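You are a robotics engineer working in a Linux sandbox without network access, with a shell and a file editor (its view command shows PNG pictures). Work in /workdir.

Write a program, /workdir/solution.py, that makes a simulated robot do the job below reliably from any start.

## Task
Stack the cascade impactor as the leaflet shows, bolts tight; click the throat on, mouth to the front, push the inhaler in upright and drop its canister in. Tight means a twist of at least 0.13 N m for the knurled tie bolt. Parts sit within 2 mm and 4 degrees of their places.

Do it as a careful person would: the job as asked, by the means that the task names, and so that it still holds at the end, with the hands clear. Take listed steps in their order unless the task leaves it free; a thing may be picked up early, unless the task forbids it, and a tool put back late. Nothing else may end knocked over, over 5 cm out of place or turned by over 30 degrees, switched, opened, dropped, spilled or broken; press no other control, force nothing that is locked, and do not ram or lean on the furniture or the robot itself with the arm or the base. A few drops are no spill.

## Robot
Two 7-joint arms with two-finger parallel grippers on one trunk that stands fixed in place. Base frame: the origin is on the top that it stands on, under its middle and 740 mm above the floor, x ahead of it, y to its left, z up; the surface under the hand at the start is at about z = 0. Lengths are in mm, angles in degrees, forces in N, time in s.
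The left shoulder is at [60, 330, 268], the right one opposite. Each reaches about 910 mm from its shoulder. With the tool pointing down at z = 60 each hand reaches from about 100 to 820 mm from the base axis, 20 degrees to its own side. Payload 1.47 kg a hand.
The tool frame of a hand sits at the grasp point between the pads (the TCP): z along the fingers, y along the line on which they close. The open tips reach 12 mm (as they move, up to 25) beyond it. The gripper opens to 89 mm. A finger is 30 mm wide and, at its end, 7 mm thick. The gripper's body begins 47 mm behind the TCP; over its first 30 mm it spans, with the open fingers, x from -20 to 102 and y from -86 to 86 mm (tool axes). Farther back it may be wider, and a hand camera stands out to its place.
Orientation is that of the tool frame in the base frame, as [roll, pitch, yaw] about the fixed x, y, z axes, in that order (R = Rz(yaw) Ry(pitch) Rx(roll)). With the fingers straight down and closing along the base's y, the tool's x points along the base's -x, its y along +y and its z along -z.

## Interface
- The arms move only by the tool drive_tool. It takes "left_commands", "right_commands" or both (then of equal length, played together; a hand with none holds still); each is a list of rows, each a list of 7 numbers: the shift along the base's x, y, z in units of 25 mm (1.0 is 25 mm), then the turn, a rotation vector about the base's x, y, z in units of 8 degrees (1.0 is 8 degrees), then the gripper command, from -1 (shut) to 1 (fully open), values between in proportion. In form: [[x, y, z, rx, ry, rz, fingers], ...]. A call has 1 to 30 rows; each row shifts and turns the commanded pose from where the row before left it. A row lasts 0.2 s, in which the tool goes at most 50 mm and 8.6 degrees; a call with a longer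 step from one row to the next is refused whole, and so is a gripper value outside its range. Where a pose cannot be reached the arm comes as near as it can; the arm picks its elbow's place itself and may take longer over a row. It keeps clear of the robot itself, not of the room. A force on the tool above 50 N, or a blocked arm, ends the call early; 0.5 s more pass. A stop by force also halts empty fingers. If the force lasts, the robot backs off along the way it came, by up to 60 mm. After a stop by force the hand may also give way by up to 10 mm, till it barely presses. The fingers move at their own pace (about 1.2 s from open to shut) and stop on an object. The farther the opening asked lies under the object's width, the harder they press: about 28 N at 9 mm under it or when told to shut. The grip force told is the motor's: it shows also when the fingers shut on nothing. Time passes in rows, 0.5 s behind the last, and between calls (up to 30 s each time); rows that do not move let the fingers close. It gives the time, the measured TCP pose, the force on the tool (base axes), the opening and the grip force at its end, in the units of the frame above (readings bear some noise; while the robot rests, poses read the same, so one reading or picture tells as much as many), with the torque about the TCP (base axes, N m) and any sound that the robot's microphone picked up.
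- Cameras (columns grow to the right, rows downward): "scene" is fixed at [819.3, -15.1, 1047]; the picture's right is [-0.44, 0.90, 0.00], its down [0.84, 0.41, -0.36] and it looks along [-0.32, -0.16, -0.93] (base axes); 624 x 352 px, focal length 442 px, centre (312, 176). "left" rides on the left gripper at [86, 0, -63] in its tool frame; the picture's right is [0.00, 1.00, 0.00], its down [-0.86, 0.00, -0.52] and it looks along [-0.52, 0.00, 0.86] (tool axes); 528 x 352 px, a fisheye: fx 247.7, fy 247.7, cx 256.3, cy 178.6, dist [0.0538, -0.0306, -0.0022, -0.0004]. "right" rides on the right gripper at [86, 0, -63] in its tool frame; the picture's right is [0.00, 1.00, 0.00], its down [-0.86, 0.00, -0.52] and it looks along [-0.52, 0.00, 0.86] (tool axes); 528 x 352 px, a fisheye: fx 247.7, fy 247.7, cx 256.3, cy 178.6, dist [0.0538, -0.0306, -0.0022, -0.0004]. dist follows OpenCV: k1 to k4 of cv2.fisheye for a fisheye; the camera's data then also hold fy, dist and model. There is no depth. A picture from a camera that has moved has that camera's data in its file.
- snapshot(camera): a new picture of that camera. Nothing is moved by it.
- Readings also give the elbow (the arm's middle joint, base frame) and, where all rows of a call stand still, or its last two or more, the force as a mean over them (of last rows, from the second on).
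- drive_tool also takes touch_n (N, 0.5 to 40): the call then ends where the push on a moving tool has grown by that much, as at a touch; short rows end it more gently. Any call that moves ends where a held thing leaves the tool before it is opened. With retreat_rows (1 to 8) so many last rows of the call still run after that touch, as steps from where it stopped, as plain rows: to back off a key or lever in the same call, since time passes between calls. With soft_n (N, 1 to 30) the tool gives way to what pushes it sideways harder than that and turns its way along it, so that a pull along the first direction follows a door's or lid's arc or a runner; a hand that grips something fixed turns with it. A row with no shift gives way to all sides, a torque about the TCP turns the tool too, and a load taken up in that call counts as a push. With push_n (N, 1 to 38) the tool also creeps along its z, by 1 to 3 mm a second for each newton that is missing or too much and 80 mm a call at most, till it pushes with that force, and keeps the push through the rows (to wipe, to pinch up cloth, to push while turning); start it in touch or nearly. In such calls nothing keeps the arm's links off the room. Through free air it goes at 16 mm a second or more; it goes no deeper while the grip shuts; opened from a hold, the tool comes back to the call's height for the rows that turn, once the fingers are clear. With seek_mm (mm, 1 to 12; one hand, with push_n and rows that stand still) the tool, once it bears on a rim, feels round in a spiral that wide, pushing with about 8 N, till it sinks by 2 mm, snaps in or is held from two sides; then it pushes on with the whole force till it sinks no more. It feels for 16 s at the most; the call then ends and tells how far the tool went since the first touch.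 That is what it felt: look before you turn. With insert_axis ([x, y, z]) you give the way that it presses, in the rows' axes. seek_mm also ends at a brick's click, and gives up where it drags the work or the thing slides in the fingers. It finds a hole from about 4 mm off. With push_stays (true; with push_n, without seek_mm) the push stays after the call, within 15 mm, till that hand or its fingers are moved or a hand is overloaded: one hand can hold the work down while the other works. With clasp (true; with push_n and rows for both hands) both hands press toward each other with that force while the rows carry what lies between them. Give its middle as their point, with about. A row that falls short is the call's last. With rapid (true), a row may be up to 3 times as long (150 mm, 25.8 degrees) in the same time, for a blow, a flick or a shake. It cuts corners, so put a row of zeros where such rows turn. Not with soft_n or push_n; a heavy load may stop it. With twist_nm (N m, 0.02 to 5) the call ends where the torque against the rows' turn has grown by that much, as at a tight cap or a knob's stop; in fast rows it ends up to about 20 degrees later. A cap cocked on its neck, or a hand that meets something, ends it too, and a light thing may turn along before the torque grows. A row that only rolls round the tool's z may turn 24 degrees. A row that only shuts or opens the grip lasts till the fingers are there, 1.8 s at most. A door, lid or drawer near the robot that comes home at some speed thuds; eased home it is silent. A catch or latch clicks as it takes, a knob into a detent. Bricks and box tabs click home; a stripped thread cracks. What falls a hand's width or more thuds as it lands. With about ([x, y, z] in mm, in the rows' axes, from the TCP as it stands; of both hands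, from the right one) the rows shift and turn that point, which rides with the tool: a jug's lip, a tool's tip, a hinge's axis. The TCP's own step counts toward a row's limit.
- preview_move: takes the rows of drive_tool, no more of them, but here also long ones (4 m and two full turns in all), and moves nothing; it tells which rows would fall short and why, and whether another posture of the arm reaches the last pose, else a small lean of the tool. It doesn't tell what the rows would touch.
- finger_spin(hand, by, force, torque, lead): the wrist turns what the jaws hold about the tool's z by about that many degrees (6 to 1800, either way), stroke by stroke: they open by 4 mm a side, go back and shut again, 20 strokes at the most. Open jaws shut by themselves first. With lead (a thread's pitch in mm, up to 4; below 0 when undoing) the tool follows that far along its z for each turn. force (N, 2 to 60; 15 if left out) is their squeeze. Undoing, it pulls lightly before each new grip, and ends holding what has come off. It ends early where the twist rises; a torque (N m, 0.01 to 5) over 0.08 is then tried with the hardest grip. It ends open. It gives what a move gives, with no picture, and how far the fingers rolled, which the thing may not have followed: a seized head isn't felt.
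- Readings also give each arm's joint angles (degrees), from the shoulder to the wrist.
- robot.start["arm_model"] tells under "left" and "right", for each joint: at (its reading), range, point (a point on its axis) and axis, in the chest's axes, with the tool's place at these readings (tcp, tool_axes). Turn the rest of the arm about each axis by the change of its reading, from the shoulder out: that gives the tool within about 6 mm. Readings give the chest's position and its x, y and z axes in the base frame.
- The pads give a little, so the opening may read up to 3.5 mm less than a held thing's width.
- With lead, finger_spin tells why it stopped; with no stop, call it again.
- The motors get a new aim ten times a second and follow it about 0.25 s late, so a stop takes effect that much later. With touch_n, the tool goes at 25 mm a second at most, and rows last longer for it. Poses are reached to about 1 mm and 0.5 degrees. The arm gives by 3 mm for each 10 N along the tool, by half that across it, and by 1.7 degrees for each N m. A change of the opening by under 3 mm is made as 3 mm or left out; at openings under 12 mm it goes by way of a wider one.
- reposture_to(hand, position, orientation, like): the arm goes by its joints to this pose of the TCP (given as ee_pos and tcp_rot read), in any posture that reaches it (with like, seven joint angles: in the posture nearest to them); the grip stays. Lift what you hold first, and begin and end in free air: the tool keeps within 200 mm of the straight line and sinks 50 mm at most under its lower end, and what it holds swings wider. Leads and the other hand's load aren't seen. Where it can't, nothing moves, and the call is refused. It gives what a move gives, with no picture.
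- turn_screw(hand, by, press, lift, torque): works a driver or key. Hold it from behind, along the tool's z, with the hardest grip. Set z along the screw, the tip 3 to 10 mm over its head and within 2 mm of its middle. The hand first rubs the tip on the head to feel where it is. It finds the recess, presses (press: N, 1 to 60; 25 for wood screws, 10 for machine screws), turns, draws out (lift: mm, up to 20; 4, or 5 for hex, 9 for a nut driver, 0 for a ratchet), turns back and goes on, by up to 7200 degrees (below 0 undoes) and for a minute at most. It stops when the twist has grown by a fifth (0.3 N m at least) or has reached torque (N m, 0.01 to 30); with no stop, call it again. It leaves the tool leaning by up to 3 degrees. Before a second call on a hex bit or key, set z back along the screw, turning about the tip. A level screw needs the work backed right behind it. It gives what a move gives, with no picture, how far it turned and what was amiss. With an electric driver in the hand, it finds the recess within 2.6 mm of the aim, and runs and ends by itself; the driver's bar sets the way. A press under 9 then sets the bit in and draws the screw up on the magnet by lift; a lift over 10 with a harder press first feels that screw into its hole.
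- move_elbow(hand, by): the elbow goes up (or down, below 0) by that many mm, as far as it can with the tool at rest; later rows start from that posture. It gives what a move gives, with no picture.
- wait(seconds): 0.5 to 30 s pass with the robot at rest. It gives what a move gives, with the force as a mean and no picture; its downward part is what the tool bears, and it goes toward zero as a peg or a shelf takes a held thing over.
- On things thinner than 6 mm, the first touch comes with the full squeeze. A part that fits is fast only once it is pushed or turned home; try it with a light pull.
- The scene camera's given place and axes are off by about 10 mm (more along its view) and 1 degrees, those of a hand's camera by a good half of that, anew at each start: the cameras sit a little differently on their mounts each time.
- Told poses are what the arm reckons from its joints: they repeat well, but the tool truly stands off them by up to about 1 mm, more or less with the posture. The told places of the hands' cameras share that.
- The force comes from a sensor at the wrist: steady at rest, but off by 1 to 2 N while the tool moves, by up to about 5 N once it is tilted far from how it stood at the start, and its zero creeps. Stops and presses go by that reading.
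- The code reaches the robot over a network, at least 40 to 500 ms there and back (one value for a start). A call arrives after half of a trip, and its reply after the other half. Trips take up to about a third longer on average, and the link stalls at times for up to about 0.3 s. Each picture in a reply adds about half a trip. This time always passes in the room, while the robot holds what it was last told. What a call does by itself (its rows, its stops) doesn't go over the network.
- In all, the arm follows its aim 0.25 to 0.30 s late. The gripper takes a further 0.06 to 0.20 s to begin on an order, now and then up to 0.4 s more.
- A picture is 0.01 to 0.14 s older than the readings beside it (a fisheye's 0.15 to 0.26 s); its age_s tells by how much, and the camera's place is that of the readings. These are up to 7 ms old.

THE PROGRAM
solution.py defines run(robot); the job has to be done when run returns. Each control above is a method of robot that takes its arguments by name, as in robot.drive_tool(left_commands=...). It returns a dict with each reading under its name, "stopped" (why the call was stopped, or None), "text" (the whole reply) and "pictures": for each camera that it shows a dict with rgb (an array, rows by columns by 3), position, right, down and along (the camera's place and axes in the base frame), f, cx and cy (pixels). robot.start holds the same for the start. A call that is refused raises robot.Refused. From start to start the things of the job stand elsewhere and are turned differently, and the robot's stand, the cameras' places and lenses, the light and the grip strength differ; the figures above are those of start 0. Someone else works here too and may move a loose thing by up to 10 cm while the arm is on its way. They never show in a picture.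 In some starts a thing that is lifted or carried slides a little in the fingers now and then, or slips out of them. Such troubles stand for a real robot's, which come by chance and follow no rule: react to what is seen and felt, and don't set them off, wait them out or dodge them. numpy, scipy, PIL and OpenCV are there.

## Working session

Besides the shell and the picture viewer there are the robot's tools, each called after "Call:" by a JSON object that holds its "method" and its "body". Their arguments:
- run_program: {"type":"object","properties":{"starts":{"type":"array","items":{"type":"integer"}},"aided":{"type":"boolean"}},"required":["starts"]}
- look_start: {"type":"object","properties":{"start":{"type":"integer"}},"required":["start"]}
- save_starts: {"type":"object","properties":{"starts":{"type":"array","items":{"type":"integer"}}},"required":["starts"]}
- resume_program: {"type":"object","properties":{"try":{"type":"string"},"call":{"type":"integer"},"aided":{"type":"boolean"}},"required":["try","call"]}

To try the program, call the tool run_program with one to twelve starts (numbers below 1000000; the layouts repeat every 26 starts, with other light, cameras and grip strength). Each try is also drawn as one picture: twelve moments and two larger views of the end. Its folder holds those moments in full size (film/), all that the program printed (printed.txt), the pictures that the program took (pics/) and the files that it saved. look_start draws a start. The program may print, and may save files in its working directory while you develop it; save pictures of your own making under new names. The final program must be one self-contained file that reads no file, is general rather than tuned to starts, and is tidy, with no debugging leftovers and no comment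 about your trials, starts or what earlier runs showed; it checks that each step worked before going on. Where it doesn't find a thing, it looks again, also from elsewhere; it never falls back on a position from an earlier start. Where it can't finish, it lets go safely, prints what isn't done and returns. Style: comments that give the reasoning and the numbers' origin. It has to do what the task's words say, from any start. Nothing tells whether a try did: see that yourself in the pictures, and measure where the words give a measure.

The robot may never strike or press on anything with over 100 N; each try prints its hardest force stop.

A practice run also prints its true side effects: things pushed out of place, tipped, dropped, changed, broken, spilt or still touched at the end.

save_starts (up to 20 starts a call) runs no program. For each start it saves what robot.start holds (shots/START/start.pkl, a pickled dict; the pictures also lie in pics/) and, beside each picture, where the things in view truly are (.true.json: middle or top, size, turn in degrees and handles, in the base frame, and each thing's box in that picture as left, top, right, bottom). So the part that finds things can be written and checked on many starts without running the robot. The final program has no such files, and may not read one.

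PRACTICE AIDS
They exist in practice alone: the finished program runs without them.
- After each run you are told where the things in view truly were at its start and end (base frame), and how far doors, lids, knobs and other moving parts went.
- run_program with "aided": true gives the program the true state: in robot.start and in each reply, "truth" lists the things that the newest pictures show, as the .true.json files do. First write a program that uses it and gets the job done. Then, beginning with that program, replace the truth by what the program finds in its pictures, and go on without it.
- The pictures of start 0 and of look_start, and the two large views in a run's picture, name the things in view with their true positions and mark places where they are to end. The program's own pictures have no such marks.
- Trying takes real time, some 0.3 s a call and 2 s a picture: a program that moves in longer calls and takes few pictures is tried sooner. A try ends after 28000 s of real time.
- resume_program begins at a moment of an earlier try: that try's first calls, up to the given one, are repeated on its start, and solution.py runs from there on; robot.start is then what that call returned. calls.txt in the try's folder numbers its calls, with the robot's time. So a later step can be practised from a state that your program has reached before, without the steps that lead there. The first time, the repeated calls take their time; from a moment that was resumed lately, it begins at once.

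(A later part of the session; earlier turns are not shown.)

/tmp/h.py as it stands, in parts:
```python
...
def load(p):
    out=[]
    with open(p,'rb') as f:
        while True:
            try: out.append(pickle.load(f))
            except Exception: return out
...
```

Call:
{"method": "run_program", "body": {"starts": [1088,1046,1051,1054,1040,1041,1043,1044]}}

```text
start 1088: the program ran to its end; ended at 1580 s after 865 calls; force stops 0; side effects: none; picture: runs/053_start1088/film.png
truly, at the start (base frame, mm): impactor base middle [496.0, -93.0, 26.0], turned 99.0 degrees; black filter cassette middle [595.0, 194.0, 14.0], turned 99.0 degrees; purple impactor stage middle [443.0, -433.0, 19.0], turned 95.0 degrees; collection cup middle [605.0, 127.0, 14.0], turned 99.0 degrees; blue impactor stage middle [530.0, -426.0, 19.0], turned 95.0 degrees; collection cup middle [616.0, 60.0, 14.0], turned 99.0 degrees; green impactor stage middle [437.0, -347.0, 19.0], turned 95.0 degrees; collection cup middle [603.0, -249.0, 14.0], turned 95.0 degrees; yellow impactor stage middle [516.0, -254.0, 19.0], turned 95.0 degrees; collection cup middle [610.0, -333.0, 14.0], turned 95.0 degrees; orange impactor stage middle [430.0, -261.0, 19.0], turned 95.0 degrees; collection cup middle [617.0, -418.0, 14.0], turned 95.0 degrees; red impactor stage middle [523.0, -340.0, 19.0], turned 95.0 degrees; inlet cone middle [439.0, 69.0, 26.0], turned 99.0 degrees; test inhaler middle [538.0, 61.0, 36.0], turned 99.0 degrees; test canister middle [527.0, 158.0, 36.0], turned 99.0 degrees
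truly, at the end (base frame, mm): impactor base middle [495.0, -93.0, 26.0], turned 98.0 degrees; purple impactor stage middle [506.0, -91.0, 31.0], turned 178.0 degrees; blue impactor stage middle [505.0, -92.0, 49.0], turned 118.0 degrees; green impactor stage middle [504.0, -92.0, 67.0], turned 118.0 degrees; yellow impactor stage middle [504.0, -91.0, 85.0], turned 103.0 degrees; orange impactor stage middle [504.0, -92.0, 103.0], turned 103.0 degrees; red impactor stage middle [505.0, -92.0, 121.0], turned 125.0 degrees; inlet cone middle [505.0, -91.0, 145.0], turned 98.0 degrees; test inhaler middle [549.0, -85.0, 199.0], turned 99.0 degrees; test canister middle [557.0, -83.0, 214.0], turned 59.0 degrees; knurled tie bolt middle [500.0, -49.0, 103.0], turned -33.0 degrees; knurled tie bolt middle [513.0, -134.0, 103.0], turned -77.0 degrees; throat middle [516.0, -89.0, 175.0], turned 98.0 degrees; impactor leaflet middle [240.0, -371.0, 133.0], turned 89.0 degrees; stage board middle [520.0, -340.0, 4.0], turned 95.0 degrees; inlet board middle [507.0, 142.0, 33.0], turned 99.0 degrees
The bolts bear 0.18 and 0.17 N m.
The impactor is assembled.

start 1046: the program ran to its end; ended at 1399 s after 835 calls; force stops 0; side effects: none; picture: runs/053_start1046/film.png
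truly, at the start (base frame, mm): impactor base middle [361.0, -99.0, 26.0], turned 138.0 degrees; black filter cassette middle [242.0, 154.0, 14.0], turned 135.0 degrees; purple impactor stage middle [550.0, -414.0, 19.0], turned 132.0 degrees; collection cup middle [290.0, 106.0, 14.0], turned 135.0 degrees; blue impactor stage middle [615.0, -356.0, 19.0], turned 132.0 degrees; collection cup middle [338.0, 58.0, 14.0], turned 135.0 degrees; green impactor stage middle [492.0, -350.0, 19.0], turned 132.0 degrees; collection cup middle [564.0, -171.0, 14.0], turned 132.0 degrees; yellow impactor stage middle [499.0, -228.0, 19.0], turned 132.0 degrees; collection cup middle [621.0, -234.0, 14.0], turned 132.0 degrees; orange impactor stage middle [435.0, -287.0, 19.0], turned 132.0 degrees; collection cup middle [678.0, -297.0, 14.0], turned 132.0 degrees; red impactor stage middle [557.0, -292.0, 19.0], turned 132.0 degrees; inlet cone middle [190.0, -39.0, 26.0], turned 135.0 degrees; test inhaler middle [274.0, 13.0, 36.0], turned 135.0 degrees; test canister middle [209.0, 84.0, 36.0], turned 135.0 degrees
truly, at the end (base frame, mm): impactor base middle [361.0, -99.0, 26.0], turned 137.0 degrees; purple impactor stage middle [370.0, -90.0, 31.0], turned 135.0 degrees; blue impactor stage middle [370.0, -90.0, 49.0], turned 121.0 degrees; green impactor stage middle [370.0, -90.0, 67.0], turned 167.0 degrees; yellow impactor stage middle [370.0, -90.0, 85.0], turned 151.0 degrees; orange impactor stage middle [370.0, -90.0, 103.0], turned 167.0 degrees; red impactor stage middle [371.0, -90.0, 121.0], turned 168.0 degrees; inlet cone middle [370.0, -90.0, 145.0], turned 138.0 degrees; test inhaler middle [399.0, -58.0, 199.0], turned 137.0 degrees; test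 canister middle [405.0, -52.0, 214.0], turned -148.0 degrees; knurled tie bolt middle [337.0, -61.0, 103.0], turned 171.0 degrees; knurled tie bolt middle [400.0, -119.0, 103.0], turned -167.0 degrees; throat middle [377.0, -82.0, 175.0], turned 137.0 degrees; impactor leaflet middle [328.0, -493.0, 133.0], turned 141.0 degrees; stage board middle [555.0, -294.0, 4.0], turned 132.0 degrees
The bolts bear 0.22 and 0.22 N m.
The impactor is assembled.

start 1051: the program ran to its end; ended at 2386 s after 1097 calls; force stops 0; side effects: none; picture: runs/053_start1051/film.png
truly, at the start (base frame, mm): impactor base middle [380.0, -105.0, 26.0], turned 149.0 degrees; black filter cassette middle [244.0, 155.0, 14.0], turned 134.0 degrees; purple impactor stage middle [552.0, -425.0, 19.0], turned 139.0 degrees; collection cup middle [292.0, 106.0, 14.0], turned 134.0 degrees; blue impactor stage middle [609.0, -360.0, 19.0], turned 139.0 degrees; collection cup middle [339.0, 57.0, 14.0], turned 134.0 degrees; green impactor stage middle [487.0, -368.0, 19.0], turned 139.0 degrees; collection cup middle [538.0, -181.0, 14.0], turned 139.0 degrees; yellow impactor stage middle [479.0, -246.0, 19.0], turned 139.0 degrees; collection cup middle [601.0, -237.0, 14.0], turned 139.0 degrees; orange impactor stage middle [422.0, -312.0, 19.0], turned 139.0 degrees; collection cup middle [665.0, -293.0, 14.0], turned 139.0 degrees; red impactor stage middle [544.0, -303.0, 19.0], turned 139.0 degrees; inlet cone middle [189.0, -37.0, 26.0], turned 134.0 degrees; test inhaler middle [275.0, 13.0, 36.0], turned 134.0 degrees; test canister middle [210.0, 86.0, 36.0], turned 134.0 degrees
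truly, at the end (base frame, mm): impactor base middle [380.0, -105.0, 26.0], turned 148.0 degrees; purple impactor stage middle [387.0, -96.0, 31.0], turned 152.0 degrees; blue impactor stage middle [387.0, -96.0, 49.0], turned 137.0 degrees; green impactor stage middle [387.0, -97.0, 67.0], turned 168.0 degrees; yellow impactor stage middle [387.0, -97.0, 85.0], turned 152.0 degrees; orange impactor stage middle [387.0, -97.0, 103.0], turned 169.0 degrees; red impactor stage middle [386.0, -96.0, 121.0], turned 168.0 degrees; inlet cone middle [387.0, -96.0, 145.0], turned 149.0 degrees; test inhaler middle [409.0, -58.0, 199.0], turned 150.0 degrees; test canister middle [328.0, -33.0, 20.0], turned -60.0 degrees; knurled tie bolt middle [349.0, -74.0, 103.0], turned 132.0 degrees; knurled tie bolt middle [422.0, -119.0, 103.0], turned -81.0 degrees; throat middle [392.0, -87.0, 175.0], turned 149.0 degrees; impactor leaflet middle [337.0, -506.0, 133.0], turned 129.0 degrees; stage board middle [542.0, -305.0, 4.0], turned 139.0 degrees; inlet board middle [202.0, 62.0, 33.0], turned 134.0 degrees
The bolts bear 0.23 and 0.18 N m.
The canister has slipped out of the fingers.
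The canister has slipped out of the fingers.
Stopped: the canister was not found.
Not done: drop the canister in; set the inhaler home and straight; take the hands away

start 1054: the program ran to its end; ended at 1380 s after 798 calls; force stops 0; side effects: none; picture: runs/053_start1054/film.png
truly, at the start (base frame, mm): impactor base middle [505.0, -99.0, 26.0], turned 93.0 degrees; black filter cassette middle [613.0, 176.0, 14.0], turned 88.0 degrees; purple impactor stage middle [436.0, -443.0, 19.0], turned 96.0 degrees; collection cup middle [610.0, 108.0, 14.0], turned 88.0 degrees; blue impactor stage middle [522.0, -433.0, 19.0], turned 96.0 degrees; collection cup middle [607.0, 40.0, 14.0], turned 88.0 degrees; green impactor stage middle [426.0, -357.0, 19.0], turned 96.0 degrees; collection cup middle [590.0, -254.0, 14.0], turned 96.0 degrees; yellow impactor stage middle [503.0, -262.0, 19.0], turned 96.0 degrees; collection cup middle [599.0, -338.0, 14.0], turned 96.0 degrees; orange impactor stage middle [417.0, -272.0, 19.0], turned 96.0 degrees; collection cup middle [608.0, -423.0, 14.0], turned 96.0 degrees; red impactor stage middle [513.0, -348.0, 19.0], turned 96.0 degrees; inlet cone middle [436.0, 83.0, 26.0], turned 88.0 degrees; test inhaler middle [531.0, 56.0, 36.0], turned 88.0 degrees; test canister middle [539.0, 153.0, 36.0], turned 88.0 degrees
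truly, at the end (base frame, mm): impactor base middle [505.0, -99.0, 26.0], turned 93.0 degrees; purple impactor stage middle [516.0, -98.0, 31.0], turned 173.0 degrees; blue impactor stage middle [515.0, -99.0, 49.0], turned 174.0 degrees; green impactor stage middle [515.0, -98.0, 67.0], turned 128.0 degrees; yellow impactor stage middle [515.0, -99.0, 85.0], turned 112.0 degrees; orange impactor stage middle [515.0, -99.0, 103.0], turned 112.0 degrees; red impactor stage middle [515.0, -98.0, 121.0], turned 128.0 degrees; inlet cone middle [515.0, -98.0, 145.0], turned 93.0 degrees; test inhaler middle [559.0, -96.0, 198.0], turned 93.0 degrees; test canister middle [567.0, -95.0, 213.0], turned 108.0 degrees; knurled tie bolt middle [514.0, -55.0, 103.0], turned -48.0 degrees; knurled tie bolt middle [518.0, -141.0, 103.0], turned -57.0 degrees; throat middle [526.0, -97.0, 175.0], turned 93.0 degrees; impactor leaflet middle [245.0, -373.0, 133.0], turned 88.0 degrees; stage board middle [510.0, -348.0, 4.0], turned 96.0 degrees; inlet board middle [516.0, 142.0, 33.0], turned 88.0 degrees
The bolts bear 0.21 and 0.20 N m.
The impactor is assembled.

start 1040: the program ran to its end; ended at 1285 s after 742 calls; force stops 0; side effects: none; picture: runs/053_start1040/film.png
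truly, at the start (base frame, mm): impactor base middle [529.0, -98.0, 26.0], turned 75.0 degrees; black filter cassette middle [624.0, 190.0, 14.0], turned 95.0 degrees; purple impactor stage middle [448.0, -441.0, 19.0], turned 95.0 degrees; collection cup middle [629.0, 122.0, 14.0], turned 95.0 degrees; blue impactor stage middle [535.0, -433.0, 19.0], turned 95.0 degrees; collection cup middle [635.0, 55.0, 14.0], turned 95.0 degrees; green impactor stage middle [440.0, -355.0, 19.0], turned 95.0 degrees; collection cup middle [606.0, -256.0, 14.0], turned 95.0 degrees; yellow impactor stage middle [520.0, -262.0, 19.0], turned 95.0 degrees; collection cup middle [614.0, -340.0, 14.0], turned 95.0 degrees; orange impactor stage middle [433.0, -270.0, 19.0], turned 95.0 degrees; collection cup middle [621.0, -425.0, 14.0], turned 95.0 degrees; red impactor stage middle [527.0, -348.0, 19.0], turned 95.0 degrees; inlet cone middle [459.0, 77.0, 26.0], turned 95.0 degrees; test inhaler middle [557.0, 61.0, 36.0], turned 95.0 degrees; test canister middle [553.0, 158.0, 36.0], turned 95.0 degrees
truly, at the end (base frame, mm): impactor base middle [528.0, -97.0, 26.0], turned 75.0 degrees; purple impactor stage middle [539.0, -100.0, 31.0], turned 155.0 degrees; blue impactor stage middle [537.0, -99.0, 49.0], turned 155.0 degrees; green impactor stage middle [538.0, -99.0, 67.0], turned 124.0 degrees; yellow impactor stage middle [538.0, -99.0, 85.0], turned 110.0 degrees; orange impactor stage middle [538.0, -99.0, 103.0], turned 108.0 degrees; red impactor stage middle [538.0, -99.0, 121.0], turned 126.0 degrees; inlet cone middle [538.0, -100.0, 145.0], turned 75.0 degrees; test inhaler middle [581.0, -110.0, 199.0], turned 75.0 degrees; test canister middle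 [589.0, -112.0, 214.0], turned -101.0 degrees; knurled tie bolt middle [550.0, -59.0, 103.0], turned -64.0 degrees; knurled tie bolt middle [528.0, -142.0, 103.0], turned -69.0 degrees; throat middle [548.0, -102.0, 176.0], turned 76.0 degrees; impactor leaflet middle [230.0, -381.0, 133.0], turned 92.0 degrees; stage board middle [524.0, -348.0, 4.0], turned 95.0 degrees; inlet board middle [532.0, 145.0, 33.0], turned 95.0 degrees
The bolts bear 0.21 and 0.18 N m.
The impactor is assembled.

start 1041: the program ran to its end; ended at 1396 s after 750 calls; force stops 0; side effects: none; picture: runs/053_start1041/film.png
truly, at the start (base frame, mm): impactor base middle [527.0, -91.0, 26.0], turned 103.0 degrees; black filter cassette middle [629.0, 181.0, 14.0], turned 85.0 degrees; purple impactor stage middle [432.0, -423.0, 19.0], turned 91.0 degrees; collection cup middle [623.0, 113.0, 14.0], turned 85.0 degrees; blue impactor stage middle [519.0, -421.0, 19.0], turned 91.0 degrees; collection cup middle [617.0, 45.0, 14.0], turned 85.0 degrees; green impactor stage middle [431.0, -337.0, 19.0], turned 91.0 degrees; collection cup middle [603.0, -248.0, 14.0], turned 91.0 degrees; yellow impactor stage middle [516.0, -249.0, 19.0], turned 91.0 degrees; collection cup middle [605.0, -333.0, 14.0], turned 91.0 degrees; orange impactor stage middle [429.0, -251.0, 19.0], turned 91.0 degrees; collection cup middle [606.0, -418.0, 14.0], turned 91.0 degrees; red impactor stage middle [518.0, -335.0, 19.0], turned 91.0 degrees; inlet cone middle [448.0, 96.0, 26.0], turned 85.0 degrees; test inhaler middle [542.0, 65.0, 36.0], turned 85.0 degrees; test canister middle [554.0, 161.0, 36.0], turned 85.0 degrees
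truly, at the end (base frame, mm): impactor base middle [527.0, -91.0, 26.0], turned 102.0 degrees; purple impactor stage middle [538.0, -88.0, 31.0], turned 178.0 degrees; blue impactor stage middle [538.0, -89.0, 49.0], turned 179.0 degrees; green impactor stage middle [538.0, -90.0, 67.0], turned 119.0 degrees; yellow impactor stage middle [538.0, -89.0, 85.0], turned 104.0 degrees; orange impactor stage middle [538.0, -88.0, 103.0], turned 104.0 degrees; red impactor stage middle [538.0, -88.0, 121.0], turned 119.0 degrees; inlet cone middle [537.0, -88.0, 145.0], turned 102.0 degrees; test inhaler middle [580.0, -79.0, 199.0], turned 103.0 degrees; test canister middle [589.0, -77.0, 214.0], turned -54.0 degrees; knurled tie bolt middle [529.0, -46.0, 103.0], turned -33.0 degrees; knurled tie bolt middle [547.0, -130.0, 103.0], turned 1.0 degrees; throat middle [547.0, -86.0, 176.0], turned 102.0 degrees; impactor leaflet middle [256.0, -290.0, 133.0], turned 87.0 degrees; stage board middle [515.0, -335.0, 4.0], turned 91.0 degrees; inlet board middle [531.0, 151.0, 33.0], turned 85.0 degrees
The bolts bear 0.20 and 0.26 N m.
The impactor is assembled.

start 1043: the program ran to its end; ended at 1471 s after 709 calls; force stops 0; side effects: none; picture: runs/053_start1043/film.png
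truly, at the start (base frame, mm): impactor base middle [535.0, -103.0, 26.0], turned 73.0 degrees; black filter cassette middle [610.0, 189.0, 14.0], turned 97.0 degrees; purple impactor stage middle [446.0, -426.0, 19.0], turned 90.0 degrees; collection cup middle [617.0, 122.0, 14.0], turned 97.0 degrees; blue impactor stage middle [533.0, -426.0, 19.0], turned 90.0 degrees; collection cup middle [625.0, 54.0, 14.0], turned 97.0 degrees; green impactor stage middle [446.0, -340.0, 19.0], turned 90.0 degrees; collection cup middle [620.0, -255.0, 14.0], turned 90.0 degrees; yellow impactor stage middle [533.0, -254.0, 19.0], turned 90.0 degrees; collection cup middle [620.0, -340.0, 14.0], turned 90.0 degrees; orange impactor stage middle [446.0, -254.0, 19.0], turned 90.0 degrees; collection cup middle [620.0, -425.0, 14.0], turned 90.0 degrees; red impactor stage middle [533.0, -340.0, 19.0], turned 90.0 degrees; inlet cone middle [449.0, 70.0, 26.0], turned 97.0 degrees; test inhaler middle [548.0, 58.0, 36.0], turned 97.0 degrees; test canister middle [540.0, 155.0, 36.0], turned 97.0 degrees
truly, at the end (base frame, mm): impactor base middle [535.0, -103.0, 26.0], turned 73.0 degrees; purple impactor stage middle [545.0, -106.0, 31.0], turned 147.0 degrees; blue impactor stage middle [545.0, -106.0, 49.0], turned 147.0 degrees; green impactor stage middle [544.0, -106.0, 67.0], turned 118.0 degrees; yellow impactor stage middle [543.0, -106.0, 85.0], turned 103.0 degrees; orange impactor stage middle [544.0, -106.0, 103.0], turned 103.0 degrees; red impactor stage middle [544.0, -106.0, 121.0], turned 117.0 degrees; inlet cone middle [545.0, -106.0, 145.0], turned 73.0 degrees; test inhaler middle [587.0, -118.0, 199.0], turned 73.0 degrees; test canister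 middle [596.0, -121.0, 213.0], turned 36.0 degrees; knurled tie bolt middle [558.0, -65.0, 103.0], turned -36.0 degrees; knurled tie bolt middle [533.0, -147.0, 103.0], turned -22.0 degrees; throat middle [555.0, -109.0, 176.0], turned 73.0 degrees; impactor leaflet middle [232.0, -325.0, 133.0], turned 90.0 degrees; stage board middle [530.0, -340.0, 4.0], turned 90.0 degrees; inlet board middle [520.0, 140.0, 33.0], turned 97.0 degrees
The bolts bear 0.19 and 0.29 N m.
The impactor is assembled.

start 1044: the program ran to its end; ended at 1037 s after 400 calls; force stops 0; side effects: none; picture: runs/053_start1044/film.png
truly, at the start (base frame, mm): impactor base middle [517.0, -95.0, 26.0], turned 91.0 degrees; black filter cassette middle [596.0, 201.0, 14.0], turned 100.0 degrees; purple impactor stage middle [453.0, -434.0, 19.0], turned 93.0 degrees; collection cup middle [608.0, 134.0, 14.0], turned 100.0 degrees; blue impactor stage middle [540.0, -428.0, 19.0], turned 93.0 degrees; collection cup middle [620.0, 68.0, 14.0], turned 100.0 degrees; green impactor stage middle [448.0, -348.0, 19.0], turned 93.0 degrees; collection cup middle [617.0, -252.0, 14.0], turned 93.0 degrees; yellow impactor stage middle [530.0, -257.0, 19.0], turned 93.0 degrees; collection cup middle [622.0, -337.0, 14.0], turned 93.0 degrees; orange impactor stage middle [443.0, -262.0, 19.0], turned 93.0 degrees; collection cup middle [627.0, -422.0, 14.0], turned 93.0 degrees; red impactor stage middle [535.0, -343.0, 19.0], turned 93.0 degrees; inlet cone middle [444.0, 72.0, 26.0], turned 100.0 degrees; test inhaler middle [542.0, 67.0, 36.0], turned 100.0 degrees; test canister middle [529.0, 163.0, 36.0], turned 100.0 degrees
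truly, at the end (base frame, mm): impactor base middle [517.0, -95.0, 26.0], turned 91.0 degrees; black filter cassette middle [360.0, 8.0, 18.0], turned 90.0 degrees; purple impactor stage middle [453.0, -434.0, 19.0], turned 93.0 degrees; collection cup middle [608.0, 135.0, 14.0], turned 100.0 degrees; blue impactor stage middle [540.0, -428.0, 19.0], turned 93.0 degrees; collection cup middle [620.0, 68.0, 14.0], turned 100.0 degrees; green impactor stage middle [448.0, -348.0, 19.0], turned 93.0 degrees; collection cup middle [617.0, -252.0, 14.0], turned 93.0 degrees; yellow impactor stage middle [530.0, -257.0, 19.0], turned 93.0 degrees; collection cup middle [622.0, -337.0, 14.0], turned 93.0 degrees; orange impactor stage middle [443.0, -262.0, 19.0], turned 93.0 degrees; collection cup middle [627.0, -422.0, 14.0], turned 93.0 degrees; red impactor stage middle [535.0, -343.0, 19.0], turned 93.0 degrees; inlet cone middle [444.0, 72.0, 26.0], turned 100.0 degrees; test inhaler middle [542.0, 67.0, 36.0], turned 100.0 degrees; test canister middle [529.0, 163.0, 36.0], turned 100.0 degrees
The filter is set down, to be taken anew.
The filter has slipped out of the fingers.
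Stopped: the filter is not in its place.
Not done: put the filter on the base; stack the purple stage; put a cup under the blue stage; stack the blue stage; put a cup under the green stage; stack the green stage; put a cup under the yellow stage; stack the yellow stage; put a cup under the orange stage; stack the orange stage; put a cup under the red stage; stack the red stage; put the cone on; put the bolts in; tighten the bolts; click the throat on; push the inhaler in; drop the canister in; set the inhaler home and straight; take the hands away
```

```bash
cd /workdir; ls runs/053_start1044 runs/053_start1044/pics | head -150; cat runs/053_start1044/calls.txt | cut -c1-170 | sed -n '1,420p' | awk 'NR%1==0' | tail -n +30 | head -5; sed -n 80,200p dev.py
```

```text
runs/053_start1044:
calls.txt
film
film.png
pics
printed.txt
solution.py

runs/053_start1044/pics:
000_left.json
000_left.png
000_right.json
000_right.png
000_scene.json
000_scene.png
005_left.json
005_left.png
008_left.json
008_left.png
010_left.json
010_left.png
014_left.json
014_left.png
018_left.json
018_left.png
020_left.json
020_left.png
023_left.json
023_left.png
028_right.json
028_right.png
031_right.json
031_right.png
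033_right.json
033_right.png
037_right.json
037_right.png
041_right.json
041_right.png
043_right.json
043_right.png
046_right.json
046_right.png
051_left.json
051_left.png
053_left.json
053_left.png
060_left.json
060_left.png
066_left.json
066_left.png
071_left.json
071_left.png
074_left.json
074_left.png
076_left.json
076_left.png
080_left.json
080_left.png
082_left.json
082_left.png
086_left.json
086_left.png
090_left.json
090_left.png
092_left.json
092_left.png
096_left.json
096_left.png
105_left.json
105_left.png
108_left.json
108_left.png
110_left.json
110_left.png
113_left.json
113_left.png
115_left.json
115_left.png
117_left.json
117_left.png
123_left.json
123_left.png
125_left.json
125_left.png
130_left.json
130_left.png
140_left.json
140_left.png
143_left.json
143_left.png
145_left.json
145_left.png
149_left.json
149_left.png
151_left.json
151_left.png
153_left.json
153_left.png
157_left.json
157_left.png
159_left.json
159_left.png
162_left.json
162_left.png
168_left.json
168_left.png
170_left.json
170_left.png
175_left.json
175_left.png
183_left.json
183_left.png
185_left.json
185_left.png
187_left.json
187_left.png
190_left.json
190_left.png
192_left.json
192_left.png
194_left.json
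194_left.png
197_left.json
197_left.png
199_left.json
199_left.png
205_left.json
205_left.png
215_left.json
215_left.png
217_left.json
217_left.png
219_left.json
219_left.png
223_left.json
223_left.png
226_left.json
226_left.png
230_left.json
230_left.png
233_left.json
233_left.png
235_left.json
235_left.png
238_left.json
238_left.png
242_left.json
242_left.png
244_left.json
30 77.3 s drive_tool
31 78.1 s drive_tool
32 78.8 s snapshot
33 80.5 s drive_tool
34 81.2 s snapshot
                    _append(self.path, (name, args, _pack({**self.last, "pictures": {}, "stopped": "refused"})))
                    raise
                _append(self.path, (name, args, _pack(reply)))
            self.last = {**self.last, **reply}
            return reply
        return call


def _P(p):
    return p.place.copy(), p.axes.copy()


def _parts(J):
    return [*J.stages, J.cone, J.throat, J.inhaler, *J.bolts, J.canister, J.filter, *J.cups]


def get_state(J):
    parts = _parts(J)
    return dict(parts=[(_P(p), p.found, p.finder and p.finder.side, p in J.loose, p.standing) for p in parts],
                fittings=[parts.index(p) for p in J.fittings], boards=[_P(b) for b in J.boards],
                stack=J.stack and _P(J.stack), leaflet=J.leaflet and _P(J.leaflet), stands=[(s.shape is SLEEVE, _P(s)) for s in J.stands],
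                arms=[({k: v for k, v in a.reply.items() if k not in ("pictures", "truth", "arm_model")}, _P(a.tool), a.asked, a.mount.copy(), a.grey) for a in J.arms])


def stack_shape(stages_done):
    shape = BASE
    for k in range(stages_done):
        shape += (STAGE + (CUP if k else FILTER)).body.moved(z=FIRST_LEVEL + k * STAGE_RISE)
    return shape


def set_state(J, st):
    parts = _parts(J)
    for p, (pose, found, finder, loose, *standing) in zip(parts, st["parts"]):
        p.put(Pose(*pose)); p.found = found; p.finder = finder and J.arms[finder == "right"]; p.standing = all(standing)
        if not loose:
            J.loose.remove(p)
    J.fittings = [parts[i] for i in st["fittings"]]
    J.boards = [Thing(BOARD, Pose(*b)) for b in st["boards"]]
    done = sum(p not in J.loose for p in J.stages)
    J.stack = Thing(stack_shape(done), Pose(*st["stack"]))
    if sum(p not in J.loose for p in J.cups + [J.filter]) > done:
        J.stack.shape += CUP.body.moved(z=FIRST_LEVEL + done * STAGE_RISE)
    J.leaflet = st.get("leaflet") and Thing(LEAFLET, Pose(*st["leaflet"]))
    J.stands = [Thing(SLEEVE if sleeve else SOCKET, Pose(*pose)) for sleeve, pose in st.get("stands", [])]
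    for a, (reply, tool, asked, mount, grey) in zip(J.arms, st["arms"]):
        a.reply, a.tool, a.asked, a.grey = reply, Pose(*tool), asked, grey
        a.mount[:] = mount


_run, _steps, _look, _drive = run, Job.steps, Arm.look, Arm.drive
RESUME = None
DEV = dict(job=None, step=None, pend=[], skip=0, state=None, out=".")


def _flush():
    J = DEV["job"]
    for d, arm in DEV["pend"]:
        parts = _parts(J)
        d.update(parts=[(p.kind.name, _P(p), p in J.loose) for p in parts], held=parts.index(arm.held) if arm.held else None,
                 stack=J.stack and _P(J.stack), mount=arm.mount.copy(), state=d.pop("state"))
        if DEV["out"]:
            _append(DEV["out"] + "/looks.pkl", d)
    DEV["pend"].clear()


def _dev_steps(self):
    DEV["job"] = self
    if DEV["state"]:
        set_state(self, DEV["state"])
    for index, (name, step) in enumerate(_steps(self)):
        if DEV.get("until", 99) > index >= DEV["skip"]:
            _flush()
            DEV["step"] = name
            if DEV["out"] and not DEV.get("over"):
                _append(DEV["out"] + "/states.pkl", (REC.n, index, name, get_state(self)))
            yield name, step


def _dev_look(self):
    _flush()
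    view = _look(self)
    DEV["pend"].append((dict(n=REC.n, side=self.side, tool=_P(self.tool), opening=self.opening, step=DEV["step"], state=get_state(DEV["job"])), self))
    return view


def _dev_drive(self, *a, **k):
    _flush()
    return _drive(self, *a, **k)


Job.steps, Arm.look, Arm.drive = _dev_steps, _dev_look, _dev_drive


def resume_from(folder, n):
    _, DEV["skip"], _, DEV["state"] = [s for s in load_log(folder + "/states.pkl") if s[0] == n][0]


def run(robot):
    global REC
    t = _time.time()
    if RESUME:
        resume_from(*RESUME)
        REC = Recorder(robot, load_log(RESUME[0] + "/log.pkl")[:RESUME[1] + 1], n=RESUME[1])
    else:
        REC = Recorder(robot)
    try:
        _run(REC)
    finally:
        _flush()
        print("calls", REC.n, "real", round(_time.time() - t), "cpu", round(_time.process_time()))
```

View /workdir/runs/053_start1044/film.png

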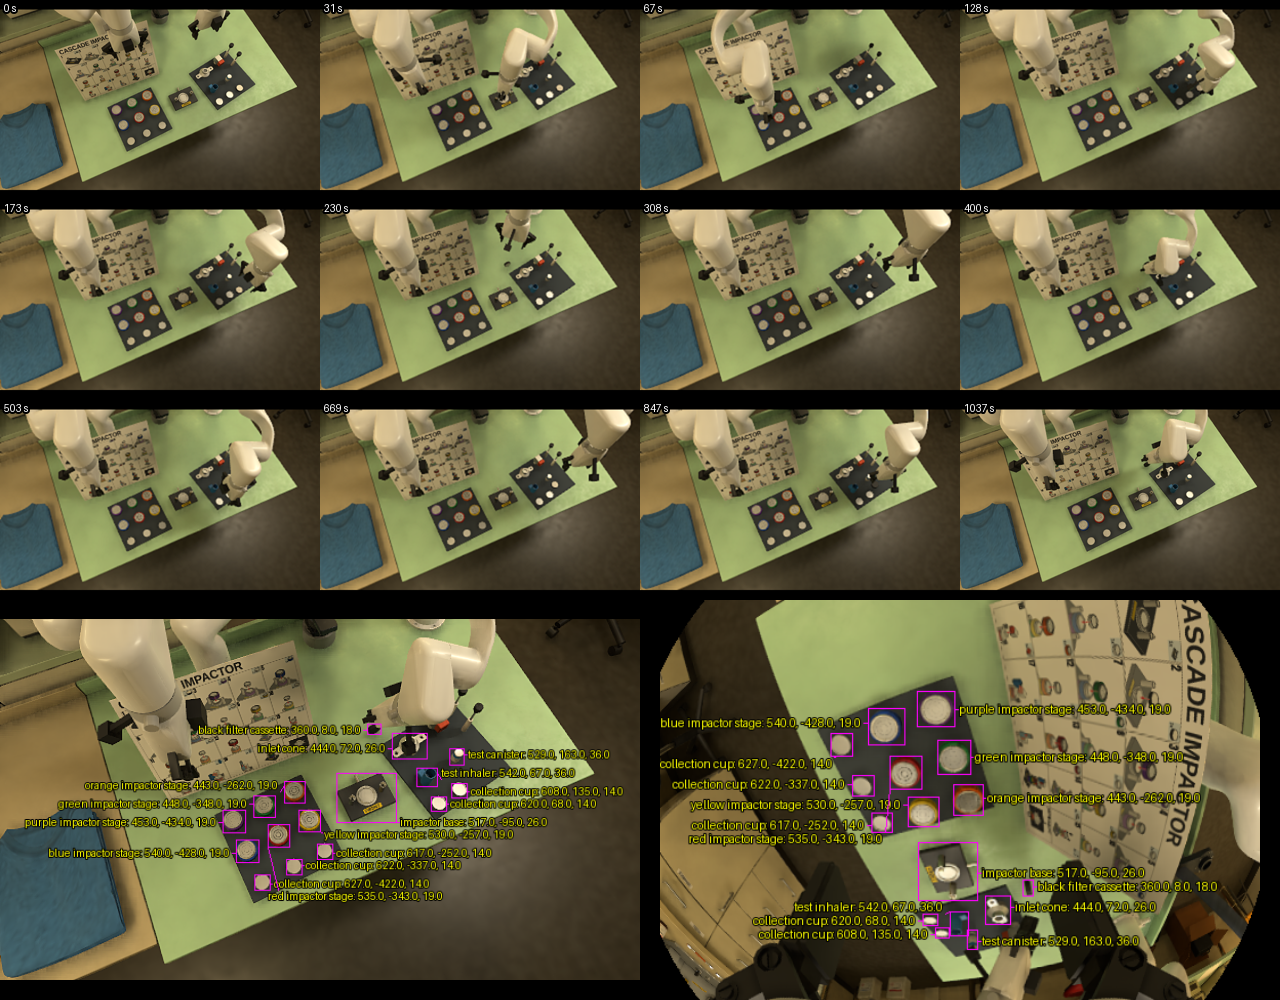

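View /workdir/runs/053_start1051/film.png

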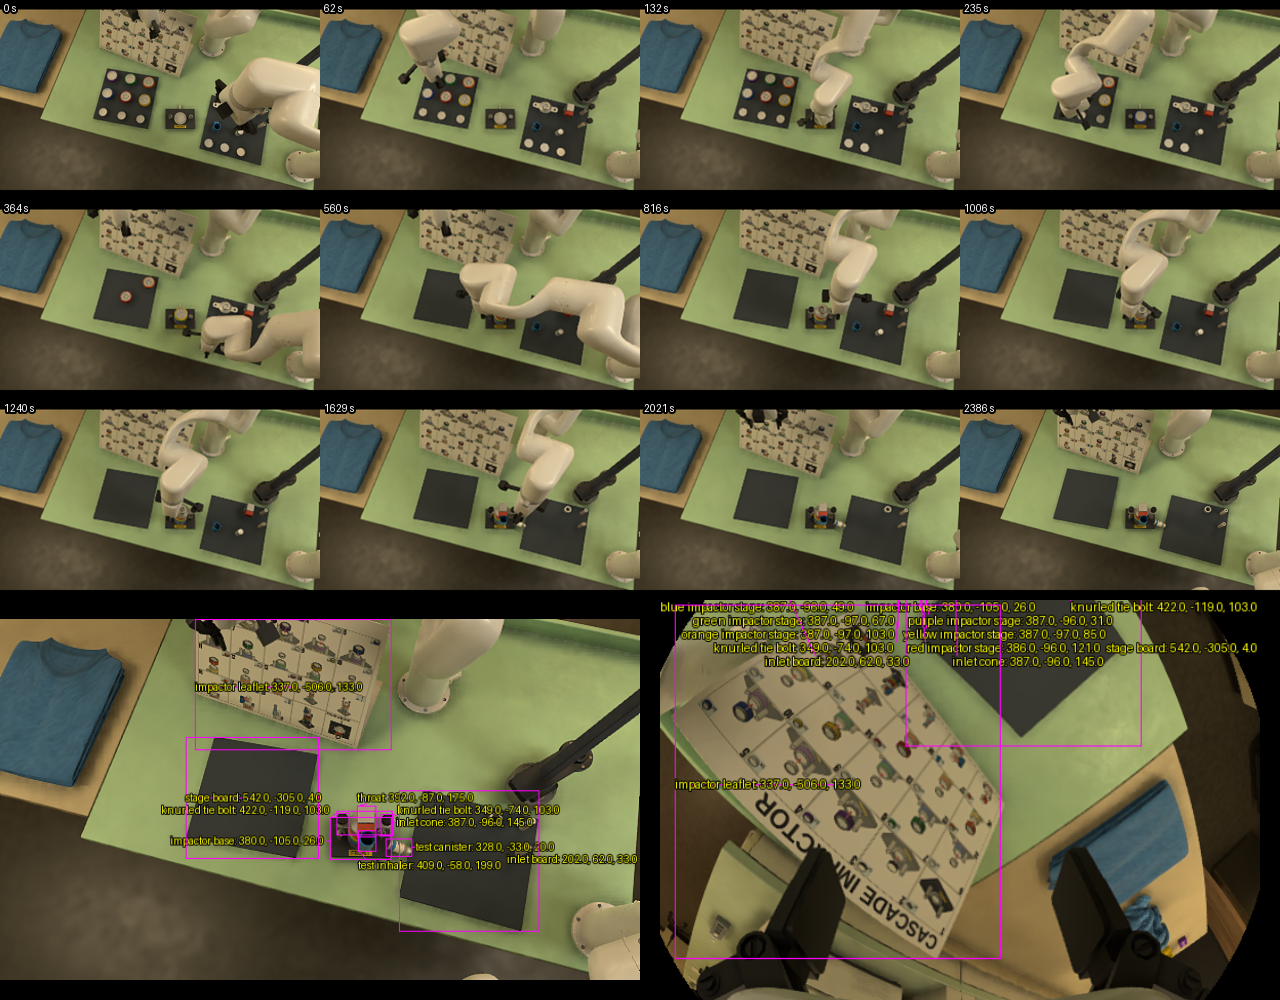

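```bash
cd /workdir && cat > mont.py <<'E'
import sys,glob,json,cv2,numpy as np,os
run,a,b=sys.argv[1],int(sys.argv[2]),int(sys.argv[3])
cols=int(os.environ.get('C',5)); w=int(os.environ.get('W',330))
fs=[f for f in sorted(glob.glob(f'runs/{run}/pics/*.png'),key=lambda f:int(os.path.basename(f).split('_')[0])) if a<=int(os.path.basename(f).split('_')[0])<=b]
ims=[]
for f in fs:
    im=cv2.imread(f); j=json.load(open(f[:-4]+'.json'))
    im=cv2.resize(im,(w,w*2//3),interpolation=cv2.INTER_AREA)
    cv2.putText(im,os.path.basename(f)[:-4]+' %d %d %d'%tuple(j['position']),(2,14),0,0.45,(0,255,255),1)
    ims.append(im)
while len(ims)%cols: ims.append(np.zeros_like(ims[0]))
cv2.imwrite('v/m.png',np.vstack([np.hstack(ims[i:i+cols]) for i in range(0,len(ims),cols)]))
print(len(fs))
E
cat runs/053_start1044/pics/051_left.json; ls runs/053_start1044/pics/*.png | xargs -n1 basename | sed 's/.png//' | tr '\n' ' '; python3 mont.py 053_start1044 50 180
```

```text
{"position": [595.1, 115.1, 163.2], "right": [-1.0, 0.0019, -0.0013], "down": [0.0009, 0.8535, 0.5211], "along": [0.002, 0.5211, -0.8535], "f": 247.7, "cx": 256.3, "cy": 178.6, "fy": 247.7, "dist": [0.0538, -0.0306, -0.0022, -0.0004], "model": "fisheye", "age_s": 0.166}000_left 000_right 000_scene 005_left 008_left 010_left 014_left 018_left 020_left 023_left 028_right 031_right 033_right 037_right 041_right 043_right 046_right 051_left 053_left 060_left 066_left 071_left 074_left 076_left 080_left 082_left 086_left 090_left 092_left 096_left 105_left 108_left 110_left 113_left 115_left 117_left 123_left 125_left 130_left 140_left 143_left 145_left 149_left 151_left 153_left 157_left 159_left 162_left 168_left 170_left 175_left 183_left 185_left 187_left 190_left 192_left 194_left 197_left 199_left 205_left 215_left 217_left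 219_left 223_left 226_left 230_left 233_left 235_left 238_left 242_left 244_left 250_left 257_left 259_left 263_left 265_left 267_left 269_left 275_left 277_left 283_left 292_left 295_left 298_left 300_left 302_left 304_left 307_left 309_left 315_left 322_left 324_left 326_left 329_left 331_left 333_left 338_left 340_left 344_left 354_left 356_left 358_left 360_left 363_left 365_left 368_left 370_left 376_left 384_left 386_left 388_left 390_left 392_left 394_left 396_left 398_left 404_left 413_left 415_left 417_left 419_left 421_left 425_left 428_left 430_left 436_left 34
```

View /workdir/v/m.png

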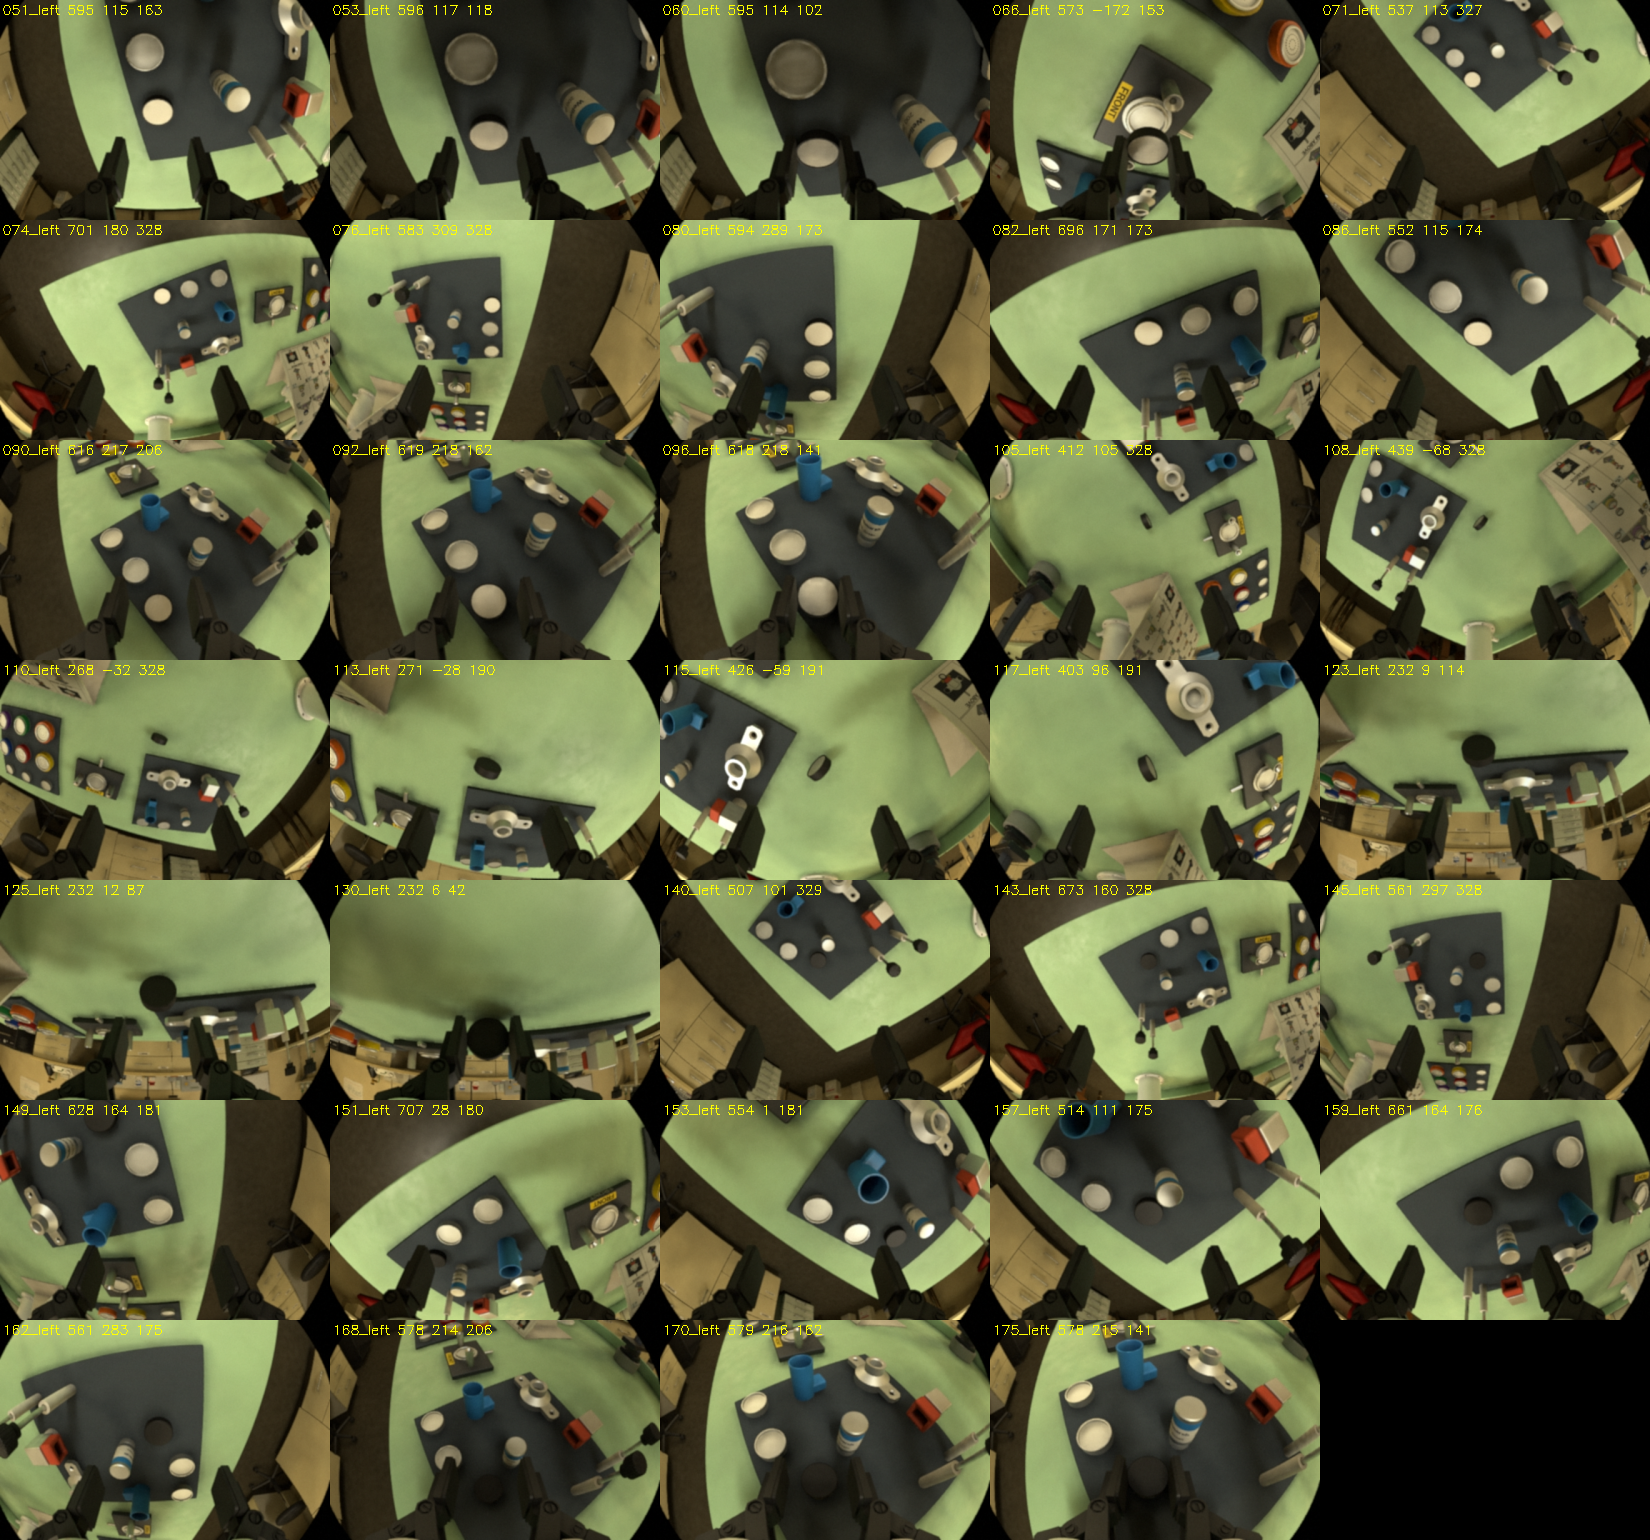

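Call:
{"method": "save_starts", "body": {"starts": [1044,1051]}}

```text
shots/1044: start.pkl, pics/000_scene.true.json, pics/000_right.true.json, pics/000_left.true.json
shots/1051: start.pkl, pics/000_scene.true.json, pics/000_right.true.json, pics/000_left.true.json
```

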